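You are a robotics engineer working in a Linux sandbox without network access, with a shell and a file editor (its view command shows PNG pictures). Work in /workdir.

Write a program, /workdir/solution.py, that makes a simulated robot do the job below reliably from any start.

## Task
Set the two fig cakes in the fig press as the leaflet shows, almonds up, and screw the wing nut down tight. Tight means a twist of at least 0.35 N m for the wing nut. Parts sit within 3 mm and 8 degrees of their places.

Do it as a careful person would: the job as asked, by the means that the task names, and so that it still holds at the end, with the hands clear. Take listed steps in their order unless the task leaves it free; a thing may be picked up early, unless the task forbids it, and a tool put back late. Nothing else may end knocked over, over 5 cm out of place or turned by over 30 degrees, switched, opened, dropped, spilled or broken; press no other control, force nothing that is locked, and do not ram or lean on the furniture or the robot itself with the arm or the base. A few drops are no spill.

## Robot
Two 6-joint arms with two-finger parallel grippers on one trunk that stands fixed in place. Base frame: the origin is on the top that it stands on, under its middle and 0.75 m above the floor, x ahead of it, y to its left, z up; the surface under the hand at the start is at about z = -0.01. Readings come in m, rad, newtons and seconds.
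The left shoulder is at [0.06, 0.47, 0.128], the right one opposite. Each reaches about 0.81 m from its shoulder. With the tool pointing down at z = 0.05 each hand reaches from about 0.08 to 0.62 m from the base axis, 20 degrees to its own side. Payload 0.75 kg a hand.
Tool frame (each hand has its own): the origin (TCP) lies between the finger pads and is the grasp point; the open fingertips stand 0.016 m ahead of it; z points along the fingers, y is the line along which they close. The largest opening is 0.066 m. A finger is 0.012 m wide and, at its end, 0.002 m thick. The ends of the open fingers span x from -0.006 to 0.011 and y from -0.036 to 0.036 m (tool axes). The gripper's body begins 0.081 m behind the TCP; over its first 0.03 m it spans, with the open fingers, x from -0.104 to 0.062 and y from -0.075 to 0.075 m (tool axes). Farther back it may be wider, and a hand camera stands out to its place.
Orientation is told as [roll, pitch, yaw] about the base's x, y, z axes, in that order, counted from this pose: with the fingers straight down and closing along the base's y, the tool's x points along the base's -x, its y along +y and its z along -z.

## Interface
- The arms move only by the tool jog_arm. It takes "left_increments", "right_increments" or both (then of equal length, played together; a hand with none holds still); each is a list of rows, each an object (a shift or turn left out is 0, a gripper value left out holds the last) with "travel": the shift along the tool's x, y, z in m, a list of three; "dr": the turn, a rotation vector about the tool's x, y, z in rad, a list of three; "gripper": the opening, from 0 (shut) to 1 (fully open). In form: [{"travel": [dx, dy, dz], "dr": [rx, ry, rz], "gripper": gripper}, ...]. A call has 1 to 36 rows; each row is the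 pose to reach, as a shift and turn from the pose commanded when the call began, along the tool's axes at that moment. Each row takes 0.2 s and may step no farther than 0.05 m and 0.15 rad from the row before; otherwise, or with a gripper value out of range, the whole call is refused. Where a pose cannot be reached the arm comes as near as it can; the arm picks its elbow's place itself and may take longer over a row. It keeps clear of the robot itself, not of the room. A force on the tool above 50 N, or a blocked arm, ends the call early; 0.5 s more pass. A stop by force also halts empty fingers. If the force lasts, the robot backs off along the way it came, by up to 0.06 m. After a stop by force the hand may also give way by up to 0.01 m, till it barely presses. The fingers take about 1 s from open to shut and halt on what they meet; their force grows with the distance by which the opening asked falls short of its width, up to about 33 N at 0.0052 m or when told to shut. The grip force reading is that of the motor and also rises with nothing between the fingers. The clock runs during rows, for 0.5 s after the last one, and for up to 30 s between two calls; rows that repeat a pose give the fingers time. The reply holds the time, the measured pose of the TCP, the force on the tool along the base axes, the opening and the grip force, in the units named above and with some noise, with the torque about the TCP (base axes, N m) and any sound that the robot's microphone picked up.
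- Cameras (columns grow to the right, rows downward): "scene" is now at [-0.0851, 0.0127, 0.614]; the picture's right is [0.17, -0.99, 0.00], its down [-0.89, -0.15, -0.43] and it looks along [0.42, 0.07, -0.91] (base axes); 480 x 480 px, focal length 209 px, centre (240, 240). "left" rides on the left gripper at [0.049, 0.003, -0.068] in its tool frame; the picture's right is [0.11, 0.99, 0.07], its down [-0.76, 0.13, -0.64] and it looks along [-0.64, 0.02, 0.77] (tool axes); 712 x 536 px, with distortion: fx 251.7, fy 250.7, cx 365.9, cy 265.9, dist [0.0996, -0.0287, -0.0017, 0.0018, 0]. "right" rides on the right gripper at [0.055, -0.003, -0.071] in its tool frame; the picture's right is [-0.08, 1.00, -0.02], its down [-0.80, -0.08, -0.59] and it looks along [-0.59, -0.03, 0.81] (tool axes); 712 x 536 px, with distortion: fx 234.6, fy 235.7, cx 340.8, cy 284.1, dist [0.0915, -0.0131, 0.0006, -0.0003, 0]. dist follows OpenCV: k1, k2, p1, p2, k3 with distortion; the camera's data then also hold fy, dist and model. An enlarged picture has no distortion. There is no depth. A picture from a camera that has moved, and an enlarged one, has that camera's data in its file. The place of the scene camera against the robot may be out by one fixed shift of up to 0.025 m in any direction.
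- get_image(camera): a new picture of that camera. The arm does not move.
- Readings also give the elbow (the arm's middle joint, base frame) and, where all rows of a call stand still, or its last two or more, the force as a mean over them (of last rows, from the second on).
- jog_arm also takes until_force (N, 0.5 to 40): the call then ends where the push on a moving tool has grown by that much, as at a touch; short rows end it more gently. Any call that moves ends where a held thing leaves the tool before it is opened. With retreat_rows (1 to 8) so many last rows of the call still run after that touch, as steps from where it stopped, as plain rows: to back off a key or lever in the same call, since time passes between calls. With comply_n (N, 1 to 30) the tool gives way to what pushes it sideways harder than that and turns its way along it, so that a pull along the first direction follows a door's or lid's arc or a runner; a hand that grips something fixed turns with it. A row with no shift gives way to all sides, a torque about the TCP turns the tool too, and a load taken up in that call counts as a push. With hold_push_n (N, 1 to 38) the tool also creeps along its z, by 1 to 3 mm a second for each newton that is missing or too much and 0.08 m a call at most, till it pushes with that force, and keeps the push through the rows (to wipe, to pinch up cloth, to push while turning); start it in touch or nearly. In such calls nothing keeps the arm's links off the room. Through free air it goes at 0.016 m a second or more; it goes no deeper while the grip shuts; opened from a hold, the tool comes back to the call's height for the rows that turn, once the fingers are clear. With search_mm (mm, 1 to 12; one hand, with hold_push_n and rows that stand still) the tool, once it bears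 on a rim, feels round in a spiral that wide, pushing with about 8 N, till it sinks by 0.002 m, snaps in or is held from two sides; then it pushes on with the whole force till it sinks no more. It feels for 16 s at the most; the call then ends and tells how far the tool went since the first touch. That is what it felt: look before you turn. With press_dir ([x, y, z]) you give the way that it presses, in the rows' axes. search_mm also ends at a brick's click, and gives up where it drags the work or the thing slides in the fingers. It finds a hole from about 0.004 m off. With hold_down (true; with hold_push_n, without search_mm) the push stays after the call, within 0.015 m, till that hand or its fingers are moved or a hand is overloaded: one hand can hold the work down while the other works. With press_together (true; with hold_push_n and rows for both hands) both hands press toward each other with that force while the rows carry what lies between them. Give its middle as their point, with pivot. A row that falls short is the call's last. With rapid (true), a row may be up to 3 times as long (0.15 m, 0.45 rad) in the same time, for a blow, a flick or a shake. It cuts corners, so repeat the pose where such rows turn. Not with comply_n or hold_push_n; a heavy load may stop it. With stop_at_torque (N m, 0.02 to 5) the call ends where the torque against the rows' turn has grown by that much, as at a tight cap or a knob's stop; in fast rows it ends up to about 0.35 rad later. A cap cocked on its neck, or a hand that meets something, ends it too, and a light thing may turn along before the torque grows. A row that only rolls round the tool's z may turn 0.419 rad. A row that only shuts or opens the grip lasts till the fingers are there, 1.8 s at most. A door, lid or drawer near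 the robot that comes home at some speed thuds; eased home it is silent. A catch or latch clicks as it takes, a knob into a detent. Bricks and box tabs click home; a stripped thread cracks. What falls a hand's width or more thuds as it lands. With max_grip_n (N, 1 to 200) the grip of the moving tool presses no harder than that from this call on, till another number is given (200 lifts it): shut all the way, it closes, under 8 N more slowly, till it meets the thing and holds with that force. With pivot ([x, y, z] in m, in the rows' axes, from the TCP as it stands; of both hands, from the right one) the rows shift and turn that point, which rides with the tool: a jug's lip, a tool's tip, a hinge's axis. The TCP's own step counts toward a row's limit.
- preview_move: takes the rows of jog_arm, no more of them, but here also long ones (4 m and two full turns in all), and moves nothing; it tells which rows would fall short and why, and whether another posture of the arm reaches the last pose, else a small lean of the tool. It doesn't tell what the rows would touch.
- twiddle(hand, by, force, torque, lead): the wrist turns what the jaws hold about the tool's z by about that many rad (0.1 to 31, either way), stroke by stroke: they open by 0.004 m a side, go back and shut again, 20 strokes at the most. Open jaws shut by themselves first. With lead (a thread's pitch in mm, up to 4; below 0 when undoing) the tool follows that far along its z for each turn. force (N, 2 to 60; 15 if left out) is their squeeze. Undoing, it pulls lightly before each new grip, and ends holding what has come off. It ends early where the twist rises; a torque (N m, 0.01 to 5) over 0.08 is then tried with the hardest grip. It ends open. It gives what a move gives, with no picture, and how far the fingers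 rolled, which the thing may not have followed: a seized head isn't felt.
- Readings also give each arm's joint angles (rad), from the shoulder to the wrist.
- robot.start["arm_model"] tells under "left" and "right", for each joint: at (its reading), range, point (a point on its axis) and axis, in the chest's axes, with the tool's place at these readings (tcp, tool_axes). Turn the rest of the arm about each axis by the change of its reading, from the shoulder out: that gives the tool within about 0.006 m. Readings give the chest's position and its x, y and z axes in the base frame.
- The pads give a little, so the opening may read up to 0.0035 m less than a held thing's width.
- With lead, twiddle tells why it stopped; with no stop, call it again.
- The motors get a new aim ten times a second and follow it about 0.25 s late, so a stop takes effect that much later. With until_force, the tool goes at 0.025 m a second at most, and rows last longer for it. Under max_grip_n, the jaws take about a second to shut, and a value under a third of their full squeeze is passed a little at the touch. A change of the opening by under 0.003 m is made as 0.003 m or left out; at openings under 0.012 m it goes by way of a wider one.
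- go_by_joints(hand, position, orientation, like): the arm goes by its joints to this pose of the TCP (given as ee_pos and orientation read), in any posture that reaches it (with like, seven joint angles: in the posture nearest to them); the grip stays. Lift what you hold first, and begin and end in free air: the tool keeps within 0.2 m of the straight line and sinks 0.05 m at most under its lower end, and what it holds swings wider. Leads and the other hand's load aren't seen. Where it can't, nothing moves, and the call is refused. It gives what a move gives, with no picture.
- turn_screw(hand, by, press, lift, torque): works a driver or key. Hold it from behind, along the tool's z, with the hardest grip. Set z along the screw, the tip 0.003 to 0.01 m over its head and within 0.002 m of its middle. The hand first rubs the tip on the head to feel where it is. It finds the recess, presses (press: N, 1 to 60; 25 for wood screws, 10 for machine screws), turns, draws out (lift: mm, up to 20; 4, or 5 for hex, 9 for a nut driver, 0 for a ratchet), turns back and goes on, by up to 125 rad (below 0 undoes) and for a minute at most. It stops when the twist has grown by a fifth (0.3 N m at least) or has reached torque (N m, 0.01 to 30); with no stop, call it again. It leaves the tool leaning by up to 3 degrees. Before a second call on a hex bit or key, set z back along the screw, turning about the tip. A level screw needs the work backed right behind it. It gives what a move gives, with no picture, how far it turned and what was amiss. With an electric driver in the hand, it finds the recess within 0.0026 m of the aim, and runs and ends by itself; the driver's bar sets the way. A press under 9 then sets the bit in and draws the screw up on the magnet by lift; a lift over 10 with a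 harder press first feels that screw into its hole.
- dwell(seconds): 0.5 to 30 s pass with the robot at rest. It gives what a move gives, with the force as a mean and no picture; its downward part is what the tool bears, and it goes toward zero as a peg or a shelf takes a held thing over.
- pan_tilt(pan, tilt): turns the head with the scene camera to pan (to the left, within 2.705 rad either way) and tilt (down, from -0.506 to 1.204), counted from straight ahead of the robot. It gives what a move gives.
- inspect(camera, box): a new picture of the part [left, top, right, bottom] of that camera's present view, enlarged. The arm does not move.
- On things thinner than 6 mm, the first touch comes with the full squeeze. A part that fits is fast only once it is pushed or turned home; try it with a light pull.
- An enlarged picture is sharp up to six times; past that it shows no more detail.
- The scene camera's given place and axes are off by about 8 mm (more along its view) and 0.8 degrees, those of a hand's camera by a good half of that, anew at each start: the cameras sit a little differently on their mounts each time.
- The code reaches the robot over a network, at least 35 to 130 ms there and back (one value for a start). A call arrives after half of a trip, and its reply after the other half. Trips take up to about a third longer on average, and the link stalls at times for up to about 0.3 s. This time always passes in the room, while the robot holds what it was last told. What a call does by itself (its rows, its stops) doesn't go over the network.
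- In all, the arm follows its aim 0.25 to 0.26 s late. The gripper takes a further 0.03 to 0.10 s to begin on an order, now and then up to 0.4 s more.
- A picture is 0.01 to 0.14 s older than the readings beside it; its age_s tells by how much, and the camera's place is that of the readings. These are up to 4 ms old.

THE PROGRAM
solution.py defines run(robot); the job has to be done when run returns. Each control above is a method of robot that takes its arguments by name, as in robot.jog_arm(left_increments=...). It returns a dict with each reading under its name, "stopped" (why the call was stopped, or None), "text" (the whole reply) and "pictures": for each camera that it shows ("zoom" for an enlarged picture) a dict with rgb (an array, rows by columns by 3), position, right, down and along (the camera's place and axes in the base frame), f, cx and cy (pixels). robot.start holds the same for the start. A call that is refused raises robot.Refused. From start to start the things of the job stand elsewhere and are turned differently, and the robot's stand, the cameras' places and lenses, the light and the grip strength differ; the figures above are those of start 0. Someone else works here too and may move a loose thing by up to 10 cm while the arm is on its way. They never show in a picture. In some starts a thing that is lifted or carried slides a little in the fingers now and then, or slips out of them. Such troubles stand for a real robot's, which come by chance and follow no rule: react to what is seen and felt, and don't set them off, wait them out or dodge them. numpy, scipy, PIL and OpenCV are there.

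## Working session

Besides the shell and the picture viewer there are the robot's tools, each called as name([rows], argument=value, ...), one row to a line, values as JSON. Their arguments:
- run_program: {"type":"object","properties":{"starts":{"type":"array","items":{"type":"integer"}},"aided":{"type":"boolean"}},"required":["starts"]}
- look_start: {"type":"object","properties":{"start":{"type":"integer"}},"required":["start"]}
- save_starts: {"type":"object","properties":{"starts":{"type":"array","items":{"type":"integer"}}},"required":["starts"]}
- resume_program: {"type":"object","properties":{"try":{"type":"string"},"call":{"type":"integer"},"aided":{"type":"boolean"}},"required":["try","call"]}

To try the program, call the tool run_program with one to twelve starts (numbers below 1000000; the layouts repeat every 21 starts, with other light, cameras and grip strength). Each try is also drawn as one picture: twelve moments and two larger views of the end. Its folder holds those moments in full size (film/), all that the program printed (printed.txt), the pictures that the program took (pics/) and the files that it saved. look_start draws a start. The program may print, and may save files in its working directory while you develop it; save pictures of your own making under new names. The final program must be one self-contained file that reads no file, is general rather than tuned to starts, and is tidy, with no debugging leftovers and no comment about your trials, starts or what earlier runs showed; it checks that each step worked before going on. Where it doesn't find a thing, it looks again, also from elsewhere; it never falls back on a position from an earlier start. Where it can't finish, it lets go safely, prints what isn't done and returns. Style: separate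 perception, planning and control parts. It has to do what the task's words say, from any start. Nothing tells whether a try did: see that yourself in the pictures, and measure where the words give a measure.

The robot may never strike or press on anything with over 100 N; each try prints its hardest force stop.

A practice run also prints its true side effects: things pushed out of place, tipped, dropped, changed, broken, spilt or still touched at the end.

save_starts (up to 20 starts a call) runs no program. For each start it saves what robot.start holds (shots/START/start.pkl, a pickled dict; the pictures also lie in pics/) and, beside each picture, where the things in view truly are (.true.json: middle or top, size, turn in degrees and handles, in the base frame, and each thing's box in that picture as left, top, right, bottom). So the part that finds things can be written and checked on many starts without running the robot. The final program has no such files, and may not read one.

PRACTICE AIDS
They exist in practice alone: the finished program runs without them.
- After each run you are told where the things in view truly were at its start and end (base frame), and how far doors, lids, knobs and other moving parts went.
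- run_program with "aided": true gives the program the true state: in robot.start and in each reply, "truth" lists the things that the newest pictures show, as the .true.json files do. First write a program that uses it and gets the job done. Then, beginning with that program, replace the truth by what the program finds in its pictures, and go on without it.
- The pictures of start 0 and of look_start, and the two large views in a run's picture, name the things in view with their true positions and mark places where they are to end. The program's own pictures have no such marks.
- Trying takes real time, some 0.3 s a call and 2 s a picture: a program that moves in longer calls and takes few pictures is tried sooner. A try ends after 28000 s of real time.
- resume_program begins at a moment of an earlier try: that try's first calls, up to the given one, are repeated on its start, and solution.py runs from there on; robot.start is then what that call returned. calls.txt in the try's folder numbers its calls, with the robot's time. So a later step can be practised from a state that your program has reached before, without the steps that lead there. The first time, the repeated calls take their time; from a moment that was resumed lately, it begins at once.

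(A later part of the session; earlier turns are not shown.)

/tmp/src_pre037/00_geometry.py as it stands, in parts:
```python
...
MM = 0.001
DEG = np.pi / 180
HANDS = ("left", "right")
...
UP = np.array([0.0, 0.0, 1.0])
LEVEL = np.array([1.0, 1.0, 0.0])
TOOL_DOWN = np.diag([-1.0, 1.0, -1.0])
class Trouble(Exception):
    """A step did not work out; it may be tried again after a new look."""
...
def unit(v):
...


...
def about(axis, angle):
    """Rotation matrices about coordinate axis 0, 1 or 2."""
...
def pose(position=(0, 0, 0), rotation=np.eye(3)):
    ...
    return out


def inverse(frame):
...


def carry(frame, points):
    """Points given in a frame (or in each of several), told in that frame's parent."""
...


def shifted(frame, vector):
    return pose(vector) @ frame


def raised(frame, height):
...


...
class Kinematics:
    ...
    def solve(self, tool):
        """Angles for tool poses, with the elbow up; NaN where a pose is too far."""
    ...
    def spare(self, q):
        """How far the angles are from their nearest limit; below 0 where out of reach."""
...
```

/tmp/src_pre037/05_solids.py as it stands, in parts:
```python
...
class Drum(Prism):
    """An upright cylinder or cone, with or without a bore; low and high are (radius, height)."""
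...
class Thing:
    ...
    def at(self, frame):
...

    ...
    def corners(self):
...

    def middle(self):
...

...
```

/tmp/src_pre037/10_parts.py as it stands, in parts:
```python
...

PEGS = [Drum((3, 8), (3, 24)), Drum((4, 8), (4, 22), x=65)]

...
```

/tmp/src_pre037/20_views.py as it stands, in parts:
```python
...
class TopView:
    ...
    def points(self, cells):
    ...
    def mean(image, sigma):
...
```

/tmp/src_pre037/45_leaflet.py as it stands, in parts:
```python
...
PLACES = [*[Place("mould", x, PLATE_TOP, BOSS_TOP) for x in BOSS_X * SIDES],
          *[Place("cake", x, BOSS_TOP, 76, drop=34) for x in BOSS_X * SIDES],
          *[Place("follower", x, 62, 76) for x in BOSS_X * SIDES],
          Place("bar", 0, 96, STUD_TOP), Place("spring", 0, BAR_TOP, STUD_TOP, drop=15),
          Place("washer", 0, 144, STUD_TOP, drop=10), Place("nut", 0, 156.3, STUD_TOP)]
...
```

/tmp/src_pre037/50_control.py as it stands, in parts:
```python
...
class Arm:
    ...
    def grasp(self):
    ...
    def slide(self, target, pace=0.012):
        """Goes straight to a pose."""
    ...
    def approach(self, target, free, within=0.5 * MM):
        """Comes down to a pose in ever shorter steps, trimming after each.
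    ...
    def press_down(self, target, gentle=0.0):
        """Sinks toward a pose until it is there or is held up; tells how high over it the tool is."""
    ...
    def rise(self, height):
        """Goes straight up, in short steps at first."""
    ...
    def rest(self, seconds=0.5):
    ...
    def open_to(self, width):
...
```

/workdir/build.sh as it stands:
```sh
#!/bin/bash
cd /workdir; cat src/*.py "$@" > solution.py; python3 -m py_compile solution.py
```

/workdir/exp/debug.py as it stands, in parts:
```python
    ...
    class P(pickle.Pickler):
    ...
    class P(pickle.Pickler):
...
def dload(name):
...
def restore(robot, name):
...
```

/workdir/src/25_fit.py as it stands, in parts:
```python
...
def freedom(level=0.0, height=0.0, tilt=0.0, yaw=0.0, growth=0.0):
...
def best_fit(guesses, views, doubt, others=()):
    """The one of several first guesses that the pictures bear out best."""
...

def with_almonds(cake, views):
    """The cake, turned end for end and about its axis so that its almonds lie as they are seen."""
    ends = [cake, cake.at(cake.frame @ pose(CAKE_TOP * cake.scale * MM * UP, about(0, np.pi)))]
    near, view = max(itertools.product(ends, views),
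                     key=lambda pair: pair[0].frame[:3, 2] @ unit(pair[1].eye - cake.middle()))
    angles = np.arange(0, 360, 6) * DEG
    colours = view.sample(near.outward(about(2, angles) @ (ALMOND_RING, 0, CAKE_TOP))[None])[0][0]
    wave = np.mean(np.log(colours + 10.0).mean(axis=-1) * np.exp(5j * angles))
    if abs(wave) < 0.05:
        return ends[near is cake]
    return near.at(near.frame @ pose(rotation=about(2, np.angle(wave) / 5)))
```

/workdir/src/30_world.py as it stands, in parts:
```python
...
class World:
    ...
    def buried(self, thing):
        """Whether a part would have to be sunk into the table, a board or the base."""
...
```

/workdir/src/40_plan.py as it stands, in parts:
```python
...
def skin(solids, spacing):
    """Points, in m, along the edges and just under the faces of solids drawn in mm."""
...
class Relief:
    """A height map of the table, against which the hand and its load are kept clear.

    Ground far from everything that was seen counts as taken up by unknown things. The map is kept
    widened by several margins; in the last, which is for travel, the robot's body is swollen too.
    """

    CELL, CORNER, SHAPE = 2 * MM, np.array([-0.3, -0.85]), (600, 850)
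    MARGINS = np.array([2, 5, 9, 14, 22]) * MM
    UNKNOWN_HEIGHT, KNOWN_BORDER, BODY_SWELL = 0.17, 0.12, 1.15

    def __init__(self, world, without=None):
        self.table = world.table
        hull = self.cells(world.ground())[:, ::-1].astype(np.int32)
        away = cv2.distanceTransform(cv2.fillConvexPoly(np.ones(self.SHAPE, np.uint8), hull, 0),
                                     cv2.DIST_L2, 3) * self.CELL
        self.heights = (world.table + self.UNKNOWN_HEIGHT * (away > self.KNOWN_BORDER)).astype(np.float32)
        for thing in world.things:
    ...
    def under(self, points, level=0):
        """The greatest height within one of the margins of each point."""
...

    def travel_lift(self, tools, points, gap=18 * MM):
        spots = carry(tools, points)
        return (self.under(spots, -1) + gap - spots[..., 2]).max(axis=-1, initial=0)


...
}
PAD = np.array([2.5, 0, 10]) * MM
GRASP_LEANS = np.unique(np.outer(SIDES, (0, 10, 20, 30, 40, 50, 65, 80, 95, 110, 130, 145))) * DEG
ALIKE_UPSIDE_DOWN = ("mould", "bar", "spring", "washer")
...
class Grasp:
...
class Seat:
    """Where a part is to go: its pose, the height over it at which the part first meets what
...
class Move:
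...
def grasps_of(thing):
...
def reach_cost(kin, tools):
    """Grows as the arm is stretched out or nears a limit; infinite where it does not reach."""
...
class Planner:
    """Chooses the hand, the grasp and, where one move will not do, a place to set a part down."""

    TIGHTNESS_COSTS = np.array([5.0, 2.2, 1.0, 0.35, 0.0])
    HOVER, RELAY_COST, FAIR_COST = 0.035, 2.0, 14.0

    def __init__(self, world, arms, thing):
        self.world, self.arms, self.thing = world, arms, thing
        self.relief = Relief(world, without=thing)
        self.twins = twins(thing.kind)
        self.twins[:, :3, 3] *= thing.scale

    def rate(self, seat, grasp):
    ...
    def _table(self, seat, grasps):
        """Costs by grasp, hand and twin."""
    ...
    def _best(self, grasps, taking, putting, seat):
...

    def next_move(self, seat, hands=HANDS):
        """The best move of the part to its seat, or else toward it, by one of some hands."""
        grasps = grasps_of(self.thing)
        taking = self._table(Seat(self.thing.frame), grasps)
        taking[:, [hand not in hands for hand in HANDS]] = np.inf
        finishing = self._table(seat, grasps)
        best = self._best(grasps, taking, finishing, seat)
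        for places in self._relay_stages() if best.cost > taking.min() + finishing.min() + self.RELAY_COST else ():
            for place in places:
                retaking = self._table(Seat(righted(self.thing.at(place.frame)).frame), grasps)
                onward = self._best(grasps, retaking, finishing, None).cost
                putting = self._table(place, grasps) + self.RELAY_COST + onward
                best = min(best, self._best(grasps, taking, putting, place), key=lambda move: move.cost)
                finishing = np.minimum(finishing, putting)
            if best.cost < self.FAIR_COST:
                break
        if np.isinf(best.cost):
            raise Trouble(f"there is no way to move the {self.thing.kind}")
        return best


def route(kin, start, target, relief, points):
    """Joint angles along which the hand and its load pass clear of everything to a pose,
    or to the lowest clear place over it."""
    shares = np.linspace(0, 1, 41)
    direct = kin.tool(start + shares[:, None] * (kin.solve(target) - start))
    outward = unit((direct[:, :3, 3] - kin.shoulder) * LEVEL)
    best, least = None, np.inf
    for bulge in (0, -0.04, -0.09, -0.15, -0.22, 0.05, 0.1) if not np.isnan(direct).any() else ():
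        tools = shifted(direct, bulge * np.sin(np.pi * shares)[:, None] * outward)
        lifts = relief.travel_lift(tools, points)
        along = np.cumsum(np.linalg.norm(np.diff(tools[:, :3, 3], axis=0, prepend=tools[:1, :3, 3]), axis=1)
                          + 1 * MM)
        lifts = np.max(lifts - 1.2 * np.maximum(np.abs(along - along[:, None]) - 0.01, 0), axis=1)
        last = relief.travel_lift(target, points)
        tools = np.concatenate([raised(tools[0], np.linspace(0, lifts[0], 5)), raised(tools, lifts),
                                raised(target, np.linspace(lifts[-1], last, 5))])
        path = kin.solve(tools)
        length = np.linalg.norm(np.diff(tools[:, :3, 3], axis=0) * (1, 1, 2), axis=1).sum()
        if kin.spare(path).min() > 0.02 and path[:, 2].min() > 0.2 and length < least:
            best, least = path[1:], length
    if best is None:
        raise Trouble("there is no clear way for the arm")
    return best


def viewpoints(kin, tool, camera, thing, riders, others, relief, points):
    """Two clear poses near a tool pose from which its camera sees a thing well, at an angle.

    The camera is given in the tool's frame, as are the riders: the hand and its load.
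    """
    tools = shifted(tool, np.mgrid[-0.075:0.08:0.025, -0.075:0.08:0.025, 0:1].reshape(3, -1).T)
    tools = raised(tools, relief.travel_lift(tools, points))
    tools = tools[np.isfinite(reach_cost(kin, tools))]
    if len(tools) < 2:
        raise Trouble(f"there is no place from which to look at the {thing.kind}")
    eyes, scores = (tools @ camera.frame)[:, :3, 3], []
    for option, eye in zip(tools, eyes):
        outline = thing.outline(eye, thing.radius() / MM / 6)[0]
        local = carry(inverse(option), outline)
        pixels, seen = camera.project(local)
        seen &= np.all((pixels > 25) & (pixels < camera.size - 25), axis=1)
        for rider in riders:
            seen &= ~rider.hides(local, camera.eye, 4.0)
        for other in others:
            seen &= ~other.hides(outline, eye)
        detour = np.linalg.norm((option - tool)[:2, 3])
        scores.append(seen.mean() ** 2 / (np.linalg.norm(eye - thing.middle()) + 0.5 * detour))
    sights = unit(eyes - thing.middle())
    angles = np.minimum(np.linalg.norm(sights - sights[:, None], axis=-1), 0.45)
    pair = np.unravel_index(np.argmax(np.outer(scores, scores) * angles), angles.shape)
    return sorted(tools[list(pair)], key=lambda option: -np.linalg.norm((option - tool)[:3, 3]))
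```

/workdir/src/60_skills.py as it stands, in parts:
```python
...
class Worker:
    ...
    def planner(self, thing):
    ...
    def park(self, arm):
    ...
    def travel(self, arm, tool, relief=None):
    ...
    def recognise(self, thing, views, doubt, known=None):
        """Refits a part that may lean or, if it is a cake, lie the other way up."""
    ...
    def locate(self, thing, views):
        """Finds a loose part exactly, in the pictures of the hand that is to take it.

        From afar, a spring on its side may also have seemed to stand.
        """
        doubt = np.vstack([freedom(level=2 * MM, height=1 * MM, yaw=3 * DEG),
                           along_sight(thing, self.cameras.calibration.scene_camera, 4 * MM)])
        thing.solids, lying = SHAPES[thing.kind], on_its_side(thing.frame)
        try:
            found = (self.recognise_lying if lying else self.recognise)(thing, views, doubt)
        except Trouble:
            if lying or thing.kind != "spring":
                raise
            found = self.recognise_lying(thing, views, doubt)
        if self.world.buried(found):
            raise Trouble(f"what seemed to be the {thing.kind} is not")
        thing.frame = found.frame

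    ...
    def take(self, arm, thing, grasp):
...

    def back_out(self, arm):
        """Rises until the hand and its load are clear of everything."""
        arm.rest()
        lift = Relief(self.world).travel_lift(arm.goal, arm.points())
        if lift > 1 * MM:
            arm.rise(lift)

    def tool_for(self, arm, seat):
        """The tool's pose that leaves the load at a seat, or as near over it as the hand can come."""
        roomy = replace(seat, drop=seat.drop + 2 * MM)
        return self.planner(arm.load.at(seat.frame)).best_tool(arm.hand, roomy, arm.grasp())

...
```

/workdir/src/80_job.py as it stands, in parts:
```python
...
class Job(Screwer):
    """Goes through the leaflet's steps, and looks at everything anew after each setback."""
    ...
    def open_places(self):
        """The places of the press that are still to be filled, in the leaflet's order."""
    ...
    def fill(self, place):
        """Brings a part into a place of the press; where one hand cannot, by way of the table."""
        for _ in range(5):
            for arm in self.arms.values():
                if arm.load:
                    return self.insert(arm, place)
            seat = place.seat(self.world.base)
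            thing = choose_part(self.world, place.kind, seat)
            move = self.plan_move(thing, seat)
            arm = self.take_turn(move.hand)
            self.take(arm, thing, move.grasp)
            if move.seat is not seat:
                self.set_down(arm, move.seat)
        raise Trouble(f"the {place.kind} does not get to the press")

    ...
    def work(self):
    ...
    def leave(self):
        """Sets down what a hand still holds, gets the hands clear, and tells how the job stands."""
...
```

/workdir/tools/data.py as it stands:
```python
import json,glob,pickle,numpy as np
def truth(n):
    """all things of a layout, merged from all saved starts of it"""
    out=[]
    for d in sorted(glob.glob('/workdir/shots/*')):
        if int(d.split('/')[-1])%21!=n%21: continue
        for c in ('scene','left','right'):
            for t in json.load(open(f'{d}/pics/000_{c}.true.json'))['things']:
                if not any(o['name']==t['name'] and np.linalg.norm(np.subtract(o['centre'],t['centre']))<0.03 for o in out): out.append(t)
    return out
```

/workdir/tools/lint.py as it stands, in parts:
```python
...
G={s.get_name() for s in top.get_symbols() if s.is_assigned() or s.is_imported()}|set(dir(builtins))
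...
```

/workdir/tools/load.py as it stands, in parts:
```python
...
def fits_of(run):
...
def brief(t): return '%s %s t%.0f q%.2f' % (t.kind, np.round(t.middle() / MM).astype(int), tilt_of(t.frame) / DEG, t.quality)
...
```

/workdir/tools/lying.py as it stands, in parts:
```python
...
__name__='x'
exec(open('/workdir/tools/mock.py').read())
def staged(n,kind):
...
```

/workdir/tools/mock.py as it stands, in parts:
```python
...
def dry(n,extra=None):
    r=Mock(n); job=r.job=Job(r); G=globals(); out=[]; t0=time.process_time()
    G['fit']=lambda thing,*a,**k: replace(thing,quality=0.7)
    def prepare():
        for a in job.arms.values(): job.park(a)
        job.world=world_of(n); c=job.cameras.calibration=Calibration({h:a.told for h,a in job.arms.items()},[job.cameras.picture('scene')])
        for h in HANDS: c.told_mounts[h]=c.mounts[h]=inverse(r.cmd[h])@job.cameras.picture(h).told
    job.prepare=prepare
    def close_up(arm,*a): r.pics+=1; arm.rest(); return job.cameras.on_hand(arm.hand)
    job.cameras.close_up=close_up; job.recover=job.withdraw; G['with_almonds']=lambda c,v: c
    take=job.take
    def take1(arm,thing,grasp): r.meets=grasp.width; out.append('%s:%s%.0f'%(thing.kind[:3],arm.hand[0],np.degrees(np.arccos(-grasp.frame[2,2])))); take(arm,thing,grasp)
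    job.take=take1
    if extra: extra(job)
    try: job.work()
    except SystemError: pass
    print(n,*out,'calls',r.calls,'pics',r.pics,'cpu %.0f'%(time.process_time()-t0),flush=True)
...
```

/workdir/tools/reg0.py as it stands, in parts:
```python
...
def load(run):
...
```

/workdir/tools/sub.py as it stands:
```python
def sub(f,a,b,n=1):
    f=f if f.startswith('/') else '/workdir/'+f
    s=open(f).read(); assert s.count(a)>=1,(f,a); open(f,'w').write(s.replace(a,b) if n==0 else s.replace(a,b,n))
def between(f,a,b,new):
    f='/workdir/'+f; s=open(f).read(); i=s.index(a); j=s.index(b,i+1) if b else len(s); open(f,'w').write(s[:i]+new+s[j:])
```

```bash
cd /workdir && cp -r src src_bak_037 && cat > /tmp/e4.py <<'EOF'
exec(open('/workdir/tools/sub.py').read())
# the bar's hole
sub('src/10_parts.py', '''PEGS = [''', '''BAR_HOLE = [Drum((4.7, 17.9), (4.7, 18), foot_shows=False)]
PEGS = [''')
sub('src/25_fit.py', 'def with_almonds(cake, views):', '''def with_hole(bar, views):
    """The bar, shifted along its length, of which its long edges tell nothing, until its hole lies as it is seen."""
    if bar.frame[2, 2] < 0:
        bar = bar.at(bar.frame @ pose(18 * bar.scale * MM * UP, about(0, np.pi)))
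    guesses = [replace(bar, solids=BAR_HOLE, frame=bar.frame @ pose((x * MM, 0, 0))) for x in range(-96, 97, 6)]
    hole = best_fit(guesses, views, np.pad((bar.frame[:3, :3] * (2.5, 0.5, 0.5)).T * MM, ((0, 0), (0, 4))))
    if hole.quality < 0.38 and np.linalg.norm(hole.position - bar.position) > 2 * MM:
        raise Trouble("the bar's hole is not seen")
    return bar.at(hole.frame)


def with_almonds(cake, views):''')
sub('src/60_skills.py', '''        if self.world.buried(found):
''', '''        if thing.kind == "bar":
            found = self.recognise(with_hole(found, views), views, freedom(0.4 * MM, 1 * MM, 2 * DEG, 0.5 * DEG), thing)
        if self.world.buried(found):
''')
# routes
sub('src/40_plan.py', '''    def travel_lift(self, tools, points, gap=18 * MM):
        spots = carry(tools, points)
        return (self.under(spots, -1) + gap - spots[..., 2]).max(axis=-1, initial=0)
''', '''    def travel_lift(self, tools, points, level=-1):
        spots = carry(tools, points)
        return (self.under(spots, level) + self.TRAVEL_GAP - spots[..., 2]).max(axis=-1, initial=0)
''')
sub('src/40_plan.py', 'UNKNOWN_HEIGHT, KNOWN_BORDER, BODY_SWELL = 0.17, 0.12, 1.15', 'UNKNOWN_HEIGHT, KNOWN_BORDER, BODY_SWELL, TRAVEL_GAP = 0.17, 0.12, 1.15, 18 * MM')
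between('src/40_plan.py', 'def route(kin, start', 'def viewpoints(', '''def routes(kin, start, target, relief, points, level):
    """The ways, each with its length, by which an arm reaches a pose while it keeps one of the map's margins."""
    shares = np.linspace(0, 1, 41)
    direct = kin.tool(start + shares[:, None] * (kin.solve(target) - start))
    outward = unit((direct[:, :3, 3] - kin.shoulder) * LEVEL)
    for bulge in (0, -0.04, -0.09, -0.15, -0.22, 0.05, 0.1) if not np.isnan(direct).any() else ():
        tools = shifted(direct, bulge * np.sin(np.pi * shares)[:, None] * outward)
        needed = relief.travel_lift(tools, points, level)
        along = np.cumsum(np.linalg.norm(np.diff(tools[:, :3, 3], axis=0, prepend=tools[:1, :3, 3]), axis=1)
                          + 1 * MM)
        lifts = np.max(needed - 1.2 * np.maximum(np.abs(along - along[:, None]) - 0.01, 0), axis=1)
        tools = np.concatenate([raised(tools[0], np.linspace(0, lifts[0], 5)), raised(tools, lifts),
                                raised(target, np.linspace(lifts[-1], needed[-1], 5))])
        path = kin.solve(tools)
        if kin.spare(path).min() > min(0.02, kin.spare(start) - 0.005) and path[:, 2].min() > 0.2:
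            yield np.linalg.norm(np.diff(tools[:, :3, 3], axis=0) * (1, 1, 2), axis=1).sum(), path[1:]


def route(kin, start, target, relief, points):
    """Joint angles along which the hand and its load pass clear of everything to a pose,
    or to the lowest clear place over it; by a narrow margin only where they have to."""
    for level in (-1, 3, 2, 1):
        ways = list(routes(kin, start, target, relief, points, level))
        if ways:
            return min(ways, key=lambda way: way[0])[1]
    raise Trouble("there is no clear way for the arm")


''')
between('src/60_skills.py', '    def back_out(self, arm):', '    def tool_for(', '''    def back_out(self, arm):
        """Rises until the hand and its load are clear of everything, or as far as the arm easily can."""
        arm.rest()
        lifts = np.linspace(0, Relief(self.world).travel_lift(arm.goal, arm.points()), 11)
        lift = lifts[np.isfinite(reach_cost(arm.kin, raised(arm.goal, lifts)))].max(initial=0)
        if lift > 1 * MM:
            arm.rise(lift)

''')
# dragging
sub('src/40_plan.py', 'PAD = np.array([2.5, 0, 10]) * MM\n', 'PAD, TIPS = np.array([(2.5, 0, 10), (3.7, 0, 16)]) * MM\n')
between('src/40_plan.py', '    def next_move(self, seat, hands=HANDS):', '        finishing = self._table(seat, grasps)', '''    def _taking(self, grasps, hands):
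        costs = self._table(Seat(self.thing.frame), grasps)
        costs[:, [hand not in hands for hand in HANDS]] = np.inf
        return costs

    def _drag(self, hands):
        """A move that slides the part, under the shut fingertips, toward where there is more room."""
        thing, heights = self.thing, self.thing.corners()[:, 2]
        if thing.kind == "cake" or heights.min() > self.world.table + 14 * MM:
            return Move(np.inf)
        top = inverse(thing.frame) @ pose(thing.middle() * LEVEL + (heights.max() + 2 * MM) * UP)
        grasps = [Grasp(top @ pose(rotation=about(2, yaw * DEG) @ about(1, lean * DEG) @ TOOL_DOWN) @ pose(-TIPS), 0)
                  for yaw in range(0, 360, 15) for lean in range(-30, 31, 15)]
        body = carry(thing.frame, skin(thing.solids, 6) * thing.scale)
        way = min(about(2, np.arange(0, 360, 20) * DEG) @ (self.DRAG, 0, 0), key=lambda shift: sum(
            np.mean(self.relief.under(body + share * shift, level) > heights.min() + 2 * MM)
            for share, level in ((0.2, 0), (0.5, 2), (1, 3), (1, 4))))
        seat = Seat(shifted(thing.frame, way))
        return self._best(grasps, self._taking(grasps, hands)[..., :1], self._table(seat, grasps)[..., :1], seat)

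    def next_move(self, seat, hands=HANDS):
        """The best move of the part to its seat, or else toward it, by one of some hands."""
        grasps = grasps_of(self.thing)
        taking = self._taking(grasps, hands)
''')
sub('src/40_plan.py', '''        if np.isinf(best.cost):
            raise Trouble(f"there is no way to move''', '''        best = self._drag(hands) if np.isinf(best.cost) else best
        if np.isinf(best.cost):
            raise Trouble(f"there is no way to move''')
sub('src/40_plan.py', 'HOVER, RELAY_COST, FAIR_COST = 0.035, 2.0, 14.0', 'HOVER, DRAG, RELAY_COST, FAIR_COST = 0.035, 0.025, 2.0, 14.0')
sub('src/60_skills.py', '    def back_out(self, arm):', '''    def drag(self, arm, thing, move):
        """Slides a part that has no room for the fingers away from what it lies against."""
        tool = thing.frame @ move.grasp.frame
        self.travel(arm, raised(tool, 30 * MM))
        arm.open_to(0)
        arm.approach(raised(tool, 3 * MM), free=20 * MM, within=1.5 * MM)
        arm.press_down(raised(tool, -20 * MM), gentle=20 * MM)
        arm.slide(shifted(arm.goal, move.seat.frame[:3, 3] - thing.position), pace=3 * MM)
        arm.rise(35 * MM)
        thing.frame = move.seat.frame

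    def back_out(self, arm):''')
sub('src/80_job.py', '''            self.take(arm, thing, move.grasp)
            if move.seat is not seat:
''', '''            if not move.grasp.width:
                self.drag(arm, thing, move)
                continue
            self.take(arm, thing, move.grasp)
            if move.seat is not seat:
''')
sub('src/80_job.py', "        for _ in range(5):\n            for arm in self.arms.values():", "        for _ in range(6):\n            for arm in self.arms.values():")
sub('tools/mock.py', "job.recover=job.withdraw;", "job.recover=job.withdraw; job.watch_press=lambda: None; G['with_hole']=lambda b,v: b; G['shows_coils']=lambda *a: True;")
EOF
python3 /tmp/e4.py && ./build.sh && python3 tools/lint.py; grep -n "travel_lift" src/*.py | cut -c1-150
cat > /tmp/w2.py <<'EOF'
exec(open('/workdir/tools/load.py').read())
for run,c,kind in (('036_start142',1108,'washer'),('037_start161',852,'bar')):
    job=dload('/workdir/runs/%s/ck_%d.pkl'%(run,c))[0]; w=job.world; t=[x for x in w.loose if x.kind==kind][0]; P=job.planner(t); t0=time.time()
    m=P.next_move(job.open_places()[0].seat(w.base)); T=t.frame@m.grasp.frame
    print(brief(t),m.hand,m.cost,m.grasp.width,(m.seat.frame[:3,3]-t.position)/MM,T[:3,3]/MM,T[:3,2].round(2).tolist(),T[:3,1].round(2).tolist(),time.time()-t0)
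for c in (215,224):
    job=dload('/workdir/runs/037_start159/ck_%d.pkl'%c)[0]; a=job.arms['left']; kin=a.kin; R=Relief(job.world)
    home = pose(kin.shoulder * LEVEL + (0.18, 0, 0.33), TOOL_DOWN); tool=raised(job.tool_for(a,PLACES[0].seat(job.world.base)),0.02)
    print([[len(list(routes(kin,a.wanted,T,R,a.points(),l))) for l in (-1,3,2,1)] for T in (home,tool)])
for run,c,n in (('037_start154',718,97),('037_start161',694,92),('037_start161',759,97),('037_start161',791,100),('037_start161',852,104),('033_start113',None,82)):
    F=fits_of(run)[0][n]; job=dload('/workdir/runs/%s/ck_%d.pkl'%(run,c) if c else glob.glob('/workdir/runs/%s/ck_*.pkl'%run)[0])[0]
    t=F[0]; job.neighbours=lambda x: F[3]; b=brief(t)
    try: job.locate(t,F[1]); print(run,c,b,'=>',brief(t))
    except Trouble as e: print(run,c,b,e)
EOF
OMP_NUM_THREADS=1 python3 /tmp/w2.py
```

```text
lines 2612 long []
src/40_plan.py:83:    def travel_lift(self, tools, points, level=-1):
src/40_plan.py:342:        needed = relief.travel_lift(tools, points, level)
src/40_plan.py:369:    tools = raised(tools, relief.travel_lift(tools, points))
src/60_skills.py:209:        lifts = np.linspace(0, Relief(self.world).travel_lift(arm.goal, arm.points()), 11)
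washer [418 239  -5] t3 q0.69 left 1.536563253192866 0 [-19.2  16.1   0. ] [413.8 245.9  14.6] [0.13, -0.22, -0.97] [-0.87, -0.5, 0.0] 1.0469892024993896
bar [283 105   3] t2 q0.90 left 1.0515977526377558 0 [25.  0.  0.] [286.1 105.5  30.3] [-0.0, 0.0, -1.0] [-0.26, 0.97, -0.0] 0.5327568054199219
[[0, 6, 6, 6], [0, 7, 7, 7]]
[[5, 5, 5, 5], [7, 7, 7, 7]]
037_start154 718 bar [384 -46   6] t0 q0.91 => bar [ 379 -120    4] t1 q0.91
037_start161 694 bar [283  82  15] t19 q0.49 => bar [277 106   4] t14 q0.49
037_start161 759 bar [283  82  15] t19 q0.48 the bar's hole is not seen
037_start161 791 bar [283  81  15] t19 q0.47 the bar's hole is not seen
037_start161 852 bar [283 105   3] t2 q0.90 => bar [284 105   1] t0 q0.90
033_start113 None bar [329 -58   3] t0 q0.91 => bar [329 -59   2] t1 q0.91
```

```bash
cd /workdir && cat > /tmp/e5.py <<'EOF'
exec(open('/workdir/tools/sub.py').read())
sub('src/60_skills.py', '''        arm.rise(35 * MM)
        thing.frame = move.seat.frame
''', '''        thing.frame = move.seat.frame
        arm.rise(25 * MM)
        self.park(arm)
''')
EOF
grep -q "arm.rise(35 \* MM)" src/60_skills.py && python3 /tmp/e5.py
cat > exp/res.py <<'EOF'

def main(robot):
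    job, _ = restore(robot, '/workdir/runs/037_start161/ck_852.pkl')
    Job.SETBACKS = 5
    try: job.work()
    finally: job.leave()
EOF
./build.sh exp/debug.py exp/res.py; sed -n '/def drag/,/def back_out/p' src/60_skills.py
```

```text
    def drag(self, arm, thing, move):
        """Slides a part that has no room for the fingers away from what it lies against."""
        tool = thing.frame @ move.grasp.frame
        self.travel(arm, raised(tool, 30 * MM))
        arm.open_to(0)
        arm.approach(raised(tool, 3 * MM), free=20 * MM, within=1.5 * MM)
        arm.press_down(raised(tool, -20 * MM), gentle=20 * MM)
        arm.slide(shifted(arm.goal, move.seat.frame[:3, 3] - thing.position), pace=3 * MM)
        thing.frame = move.seat.frame
        arm.rise(25 * MM)
        self.park(arm)

    def back_out(self, arm):
```

resume_program(try="037_start161", call=852)

```text
start 161: the program ran to its end; ended at 1691 s after 643 calls; force stops 0; side effects: none; picture: runs/038_start161/film.png
truly, at the start (base frame, m): press base middle [0.214, 0.113, 0.074], turned -93.0 degrees; steel mould middle [0.312, -0.096, 0.015], turned -125.0 degrees; fig cake middle [0.362, 0.4, 0.015], turned -19.0 degrees; wooden follower middle [0.217, 0.353, 0.014], turned -147.0 degrees; steel mould middle [0.112, 0.3, 0.015], turned -86.0 degrees; fig cake middle [0.353, 0.33, 0.015], turned 107.0 degrees; wooden follower middle [0.308, -0.181, 0.014], turned 9.0 degrees; press bar middle [0.417, -0.09, 0.001], turned -88.0 degrees; press spring middle [0.183, -0.06, 0.014], turned -171.0 degrees; brass washer middle [0.18, -0.137, 0.014], turned -107.0 degrees; wing nut middle [0.177, -0.22, 0.012], turned -45.0 degrees; leaflet middle [0.574, 0.372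, 0.12], turned -97.0 degrees; fig board middle [0.35, 0.364, -0.003], turned -94.0 degrees; peg board middle [0.18, -0.137, 0.004], turned -89.0 degrees
truly, at the end (base frame, m): press base middle [0.208, 0.113, 0.074], turned -97.0 degrees; steel mould middle [0.2, 0.046, 0.043], turned 33.0 degrees; fig cake middle [0.199, 0.046, 0.038], turned -67.0 degrees; wooden follower middle [0.217, 0.181, 0.074], turned 83.0 degrees; steel mould middle [0.217, 0.18, 0.043], turned 56.0 degrees; fig cake middle [0.218, 0.18, 0.039], turned 109.0 degrees; wooden follower middle [0.201, 0.046, 0.074], turned 83.0 degrees; press bar middle [0.209, 0.112, 0.094], turned -97.0 degrees; press spring middle [0.208, 0.113, 0.117], turned -90.0 degrees; brass washer middle [0.209, 0.113, 0.134], turned -58.0 degrees; wing nut middle [0.208, 0.113, 0.149], turned -24.0 degrees; fig board middle [0.35, 0.364, -0.003], turned -93.0 degrees; stoneware crock middle [0.544, -0.406, 0.065], turned -115.0 degrees; leaflet middle [0.574, 0.372, 0.12], turned -97.0 degrees
1493  watch q=0.58 d=[-0.2 -0.5 -0.5] r=[ 0.  0. -1.]
Done: the press is assembled and its nut is tight.
1495  end t=1592 cpu=56
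```

```bash
cd /workdir; sed -n '1,/fill ======== spring/p' runs/038_start161/out.txt | grep -v "watch\|rise ->" | sed 's/ | .*\(.\{100\}\)$/ | ..\1/' | cut -c1-150 | head -50; grep Setback runs/038_start161/out.txt
```

```text
 852  fill ======== bar 0  t=561 cpu=1
 852   next_move -> left cost 1.1 lean -2 w 0.0 to [307.3 104.6  -6.1]
 860   fit#1 bar q=0.68 d=[ 1.7 -0.1 -4.3] r=[ 0.  -0.  -0.2]
 860   fit#2 bar q=0.63 d=[-0.1 -0.3  0.6] r=[-0.3 -2.1 -0.1]
 860   next_move -> left cost 1.0 lean 1 w 0.0 to [309.  104.9  -8.1]
 874   approach ->  | .. 51:0.4/-2.8/2 47:1.0/-0.3/1 43:0.4/2.1/4 39:0.7/0.4/3 35:0.4/0.0/4 31:0.4/-0.2/3 F=[ 0.9 -0.2  3.2]
 878   press_down -> 17.8 | 29:0.2/-0.1/3 27:0.8/-0.1/4 25:0.9/0.8/4 23:0.6/2.8/9 F=[-2.  4.  9.]
 887   next_move -> left cost 2.0 lean 0 w 19.4 to [213.1 112.1  85.6]
 895   fit#3 bar q=0.67 d=[-0.6 -3.9  1.4] r=[-0.  -0.   0.3]
 895   fit#4 bar q=0.74 d=[-0.1  0.   0.2] r=[-0.1  0.9  0. ]
 895   next_move -> left cost 1.6 lean -10 w 19.4 to [213.1 112.1  85.6]
 898   fit#5 bar q=0.66 d=[0.  0.3 0. ] r=[0. 0. 0.]
 914   approach ->  | ..19:1.1/-0.9/4 18:0.7/-0.6/3 17:0.6/0.4/3 16:0.5/0.2/3 15:0.4/-0.2/3 13:1.3/-2.1/2 F=[-2.3  2.4  2. ]
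 915   grip -> w=19.4 f=33.4
 921    fit#6 bar q=0.73 d=[-1.   0.4  1.4] r=[-2.  -0.8 -0.1]
 921    fit#7 bar q=0.79 d=[-0.5 -0.2  0.7] r=[ 0.5 -0.5 -0.5]
 921    fit#8 bar q=0.80 d=[-0. -0. -0.] r=[ 0.  0. -0.]
 921   see_load -> [(array([ 2.8, -0. , 10.2]), array([ -9.9,  -0.1, -56.4]), 'w', 19.4)]
 928    fit#9 stud q=0.55 d=[-0.2 -0.5  0.5] r=[0. 0. 0.]
 928    fit#10 stud q=0.55 d=[-0.2 -0.5  0.5] r=[0. 0. 0.]
 928   aim_at_seat -> [212.9 111.5  86.1]
 931    fit#11 bar q=0.73 d=[-0. -0. -0.] r=[-0.  -0.1  0. ]
 931    fit#12 bar q=0.57 d=[ 0.3 -0.4 -1.1] r=[-0.2 -3.6  1.3]
 931   see_load -> [(array([ 2.7, -0. , 10.2]), array([ -9.8,  -0.2, -56.5]), 'w', 19.4)]
 940   approach ->  | ../1.1/2 183:0.5/-0.4/2 182:0.6/-0.5/2 181:0.0/-0.2/3 177:1.4/-0.3/2 176:0.5/-0.2/1 F=[ 0.2 -2.   0.8]
 961   press_down -> -0.1 | ...2/-0.0/2 116:0.2/-0.3/3 112:0.5/0.6/2 108:0.6/0.8/2 104:1.2/0.7/4 104:0.8/-0.1/6 F=[ 0.5 -1.3  6.4]
 975   fit#13 bar q=0.72 d=[ 0.   0.1 -0.7] r=[0.2 0.1 0. ]
 975   holds bar True [ 0.   0.1 -0.7] tilt 0.4 spin 0.0
 975  fill ======== spring 0  t=689 cpu=10
```

```bash
cd /workdir && (OMP_NUM_THREADS=1 python3 tools/mock.py 0 1 2 3 4 5 6 7 8 9 > /tmp/o0 2>&1 & OMP_NUM_THREADS=1 python3 tools/mock.py 10 11 12 13 14 15 16 17 18 19 > /tmp/o1 2>&1; wait); cat /tmp/o0 /tmp/o1 | awk '{print $1, $2, "...", $(NF-6), $(NF-4)}' | tr '\n' '|'; cat /tmp/o0 /tmp/o1 | grep -c "Setback\|Traceback"; ./build.sh && python3 tools/lint.py; cp -r src src_bak_039; ./build.sh exp/debug.py
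```

```text
0 mou:l10 ... nut:l0 800|1 mou:r10 ... nut:l0 763|2 mou:r10 ... nut:l0 797|3 mou:l10 ... nut:l0 763|4 mou:r10 ... nut:l0 755|5 mou:l0 ... nut:l0 760|6 mou:l10 ... nut:l0 799|7 mou:l10 ... nut:l0 718|8 mou:r10 ... nut:l0 713|9 mou:l10 ... nut:l0 800|10 mou:l0 ... nut:l0 766|11 mou:l0 ... nut:l0 750|12 mou:l10 ... nut:l0 804|13 mou:r10 ... nut:l0 806|14 mou:r10 ... nut:l0 759|15 mou:r10 ... nut:l0 763|16 mou:r10 ... nut:l0 723|17 mou:l10 ... nut:l0 756|18 mou:r20 ... nut:r0 749|19 mou:r10 ... nut:l0 840|0
lines 2613 long []
```

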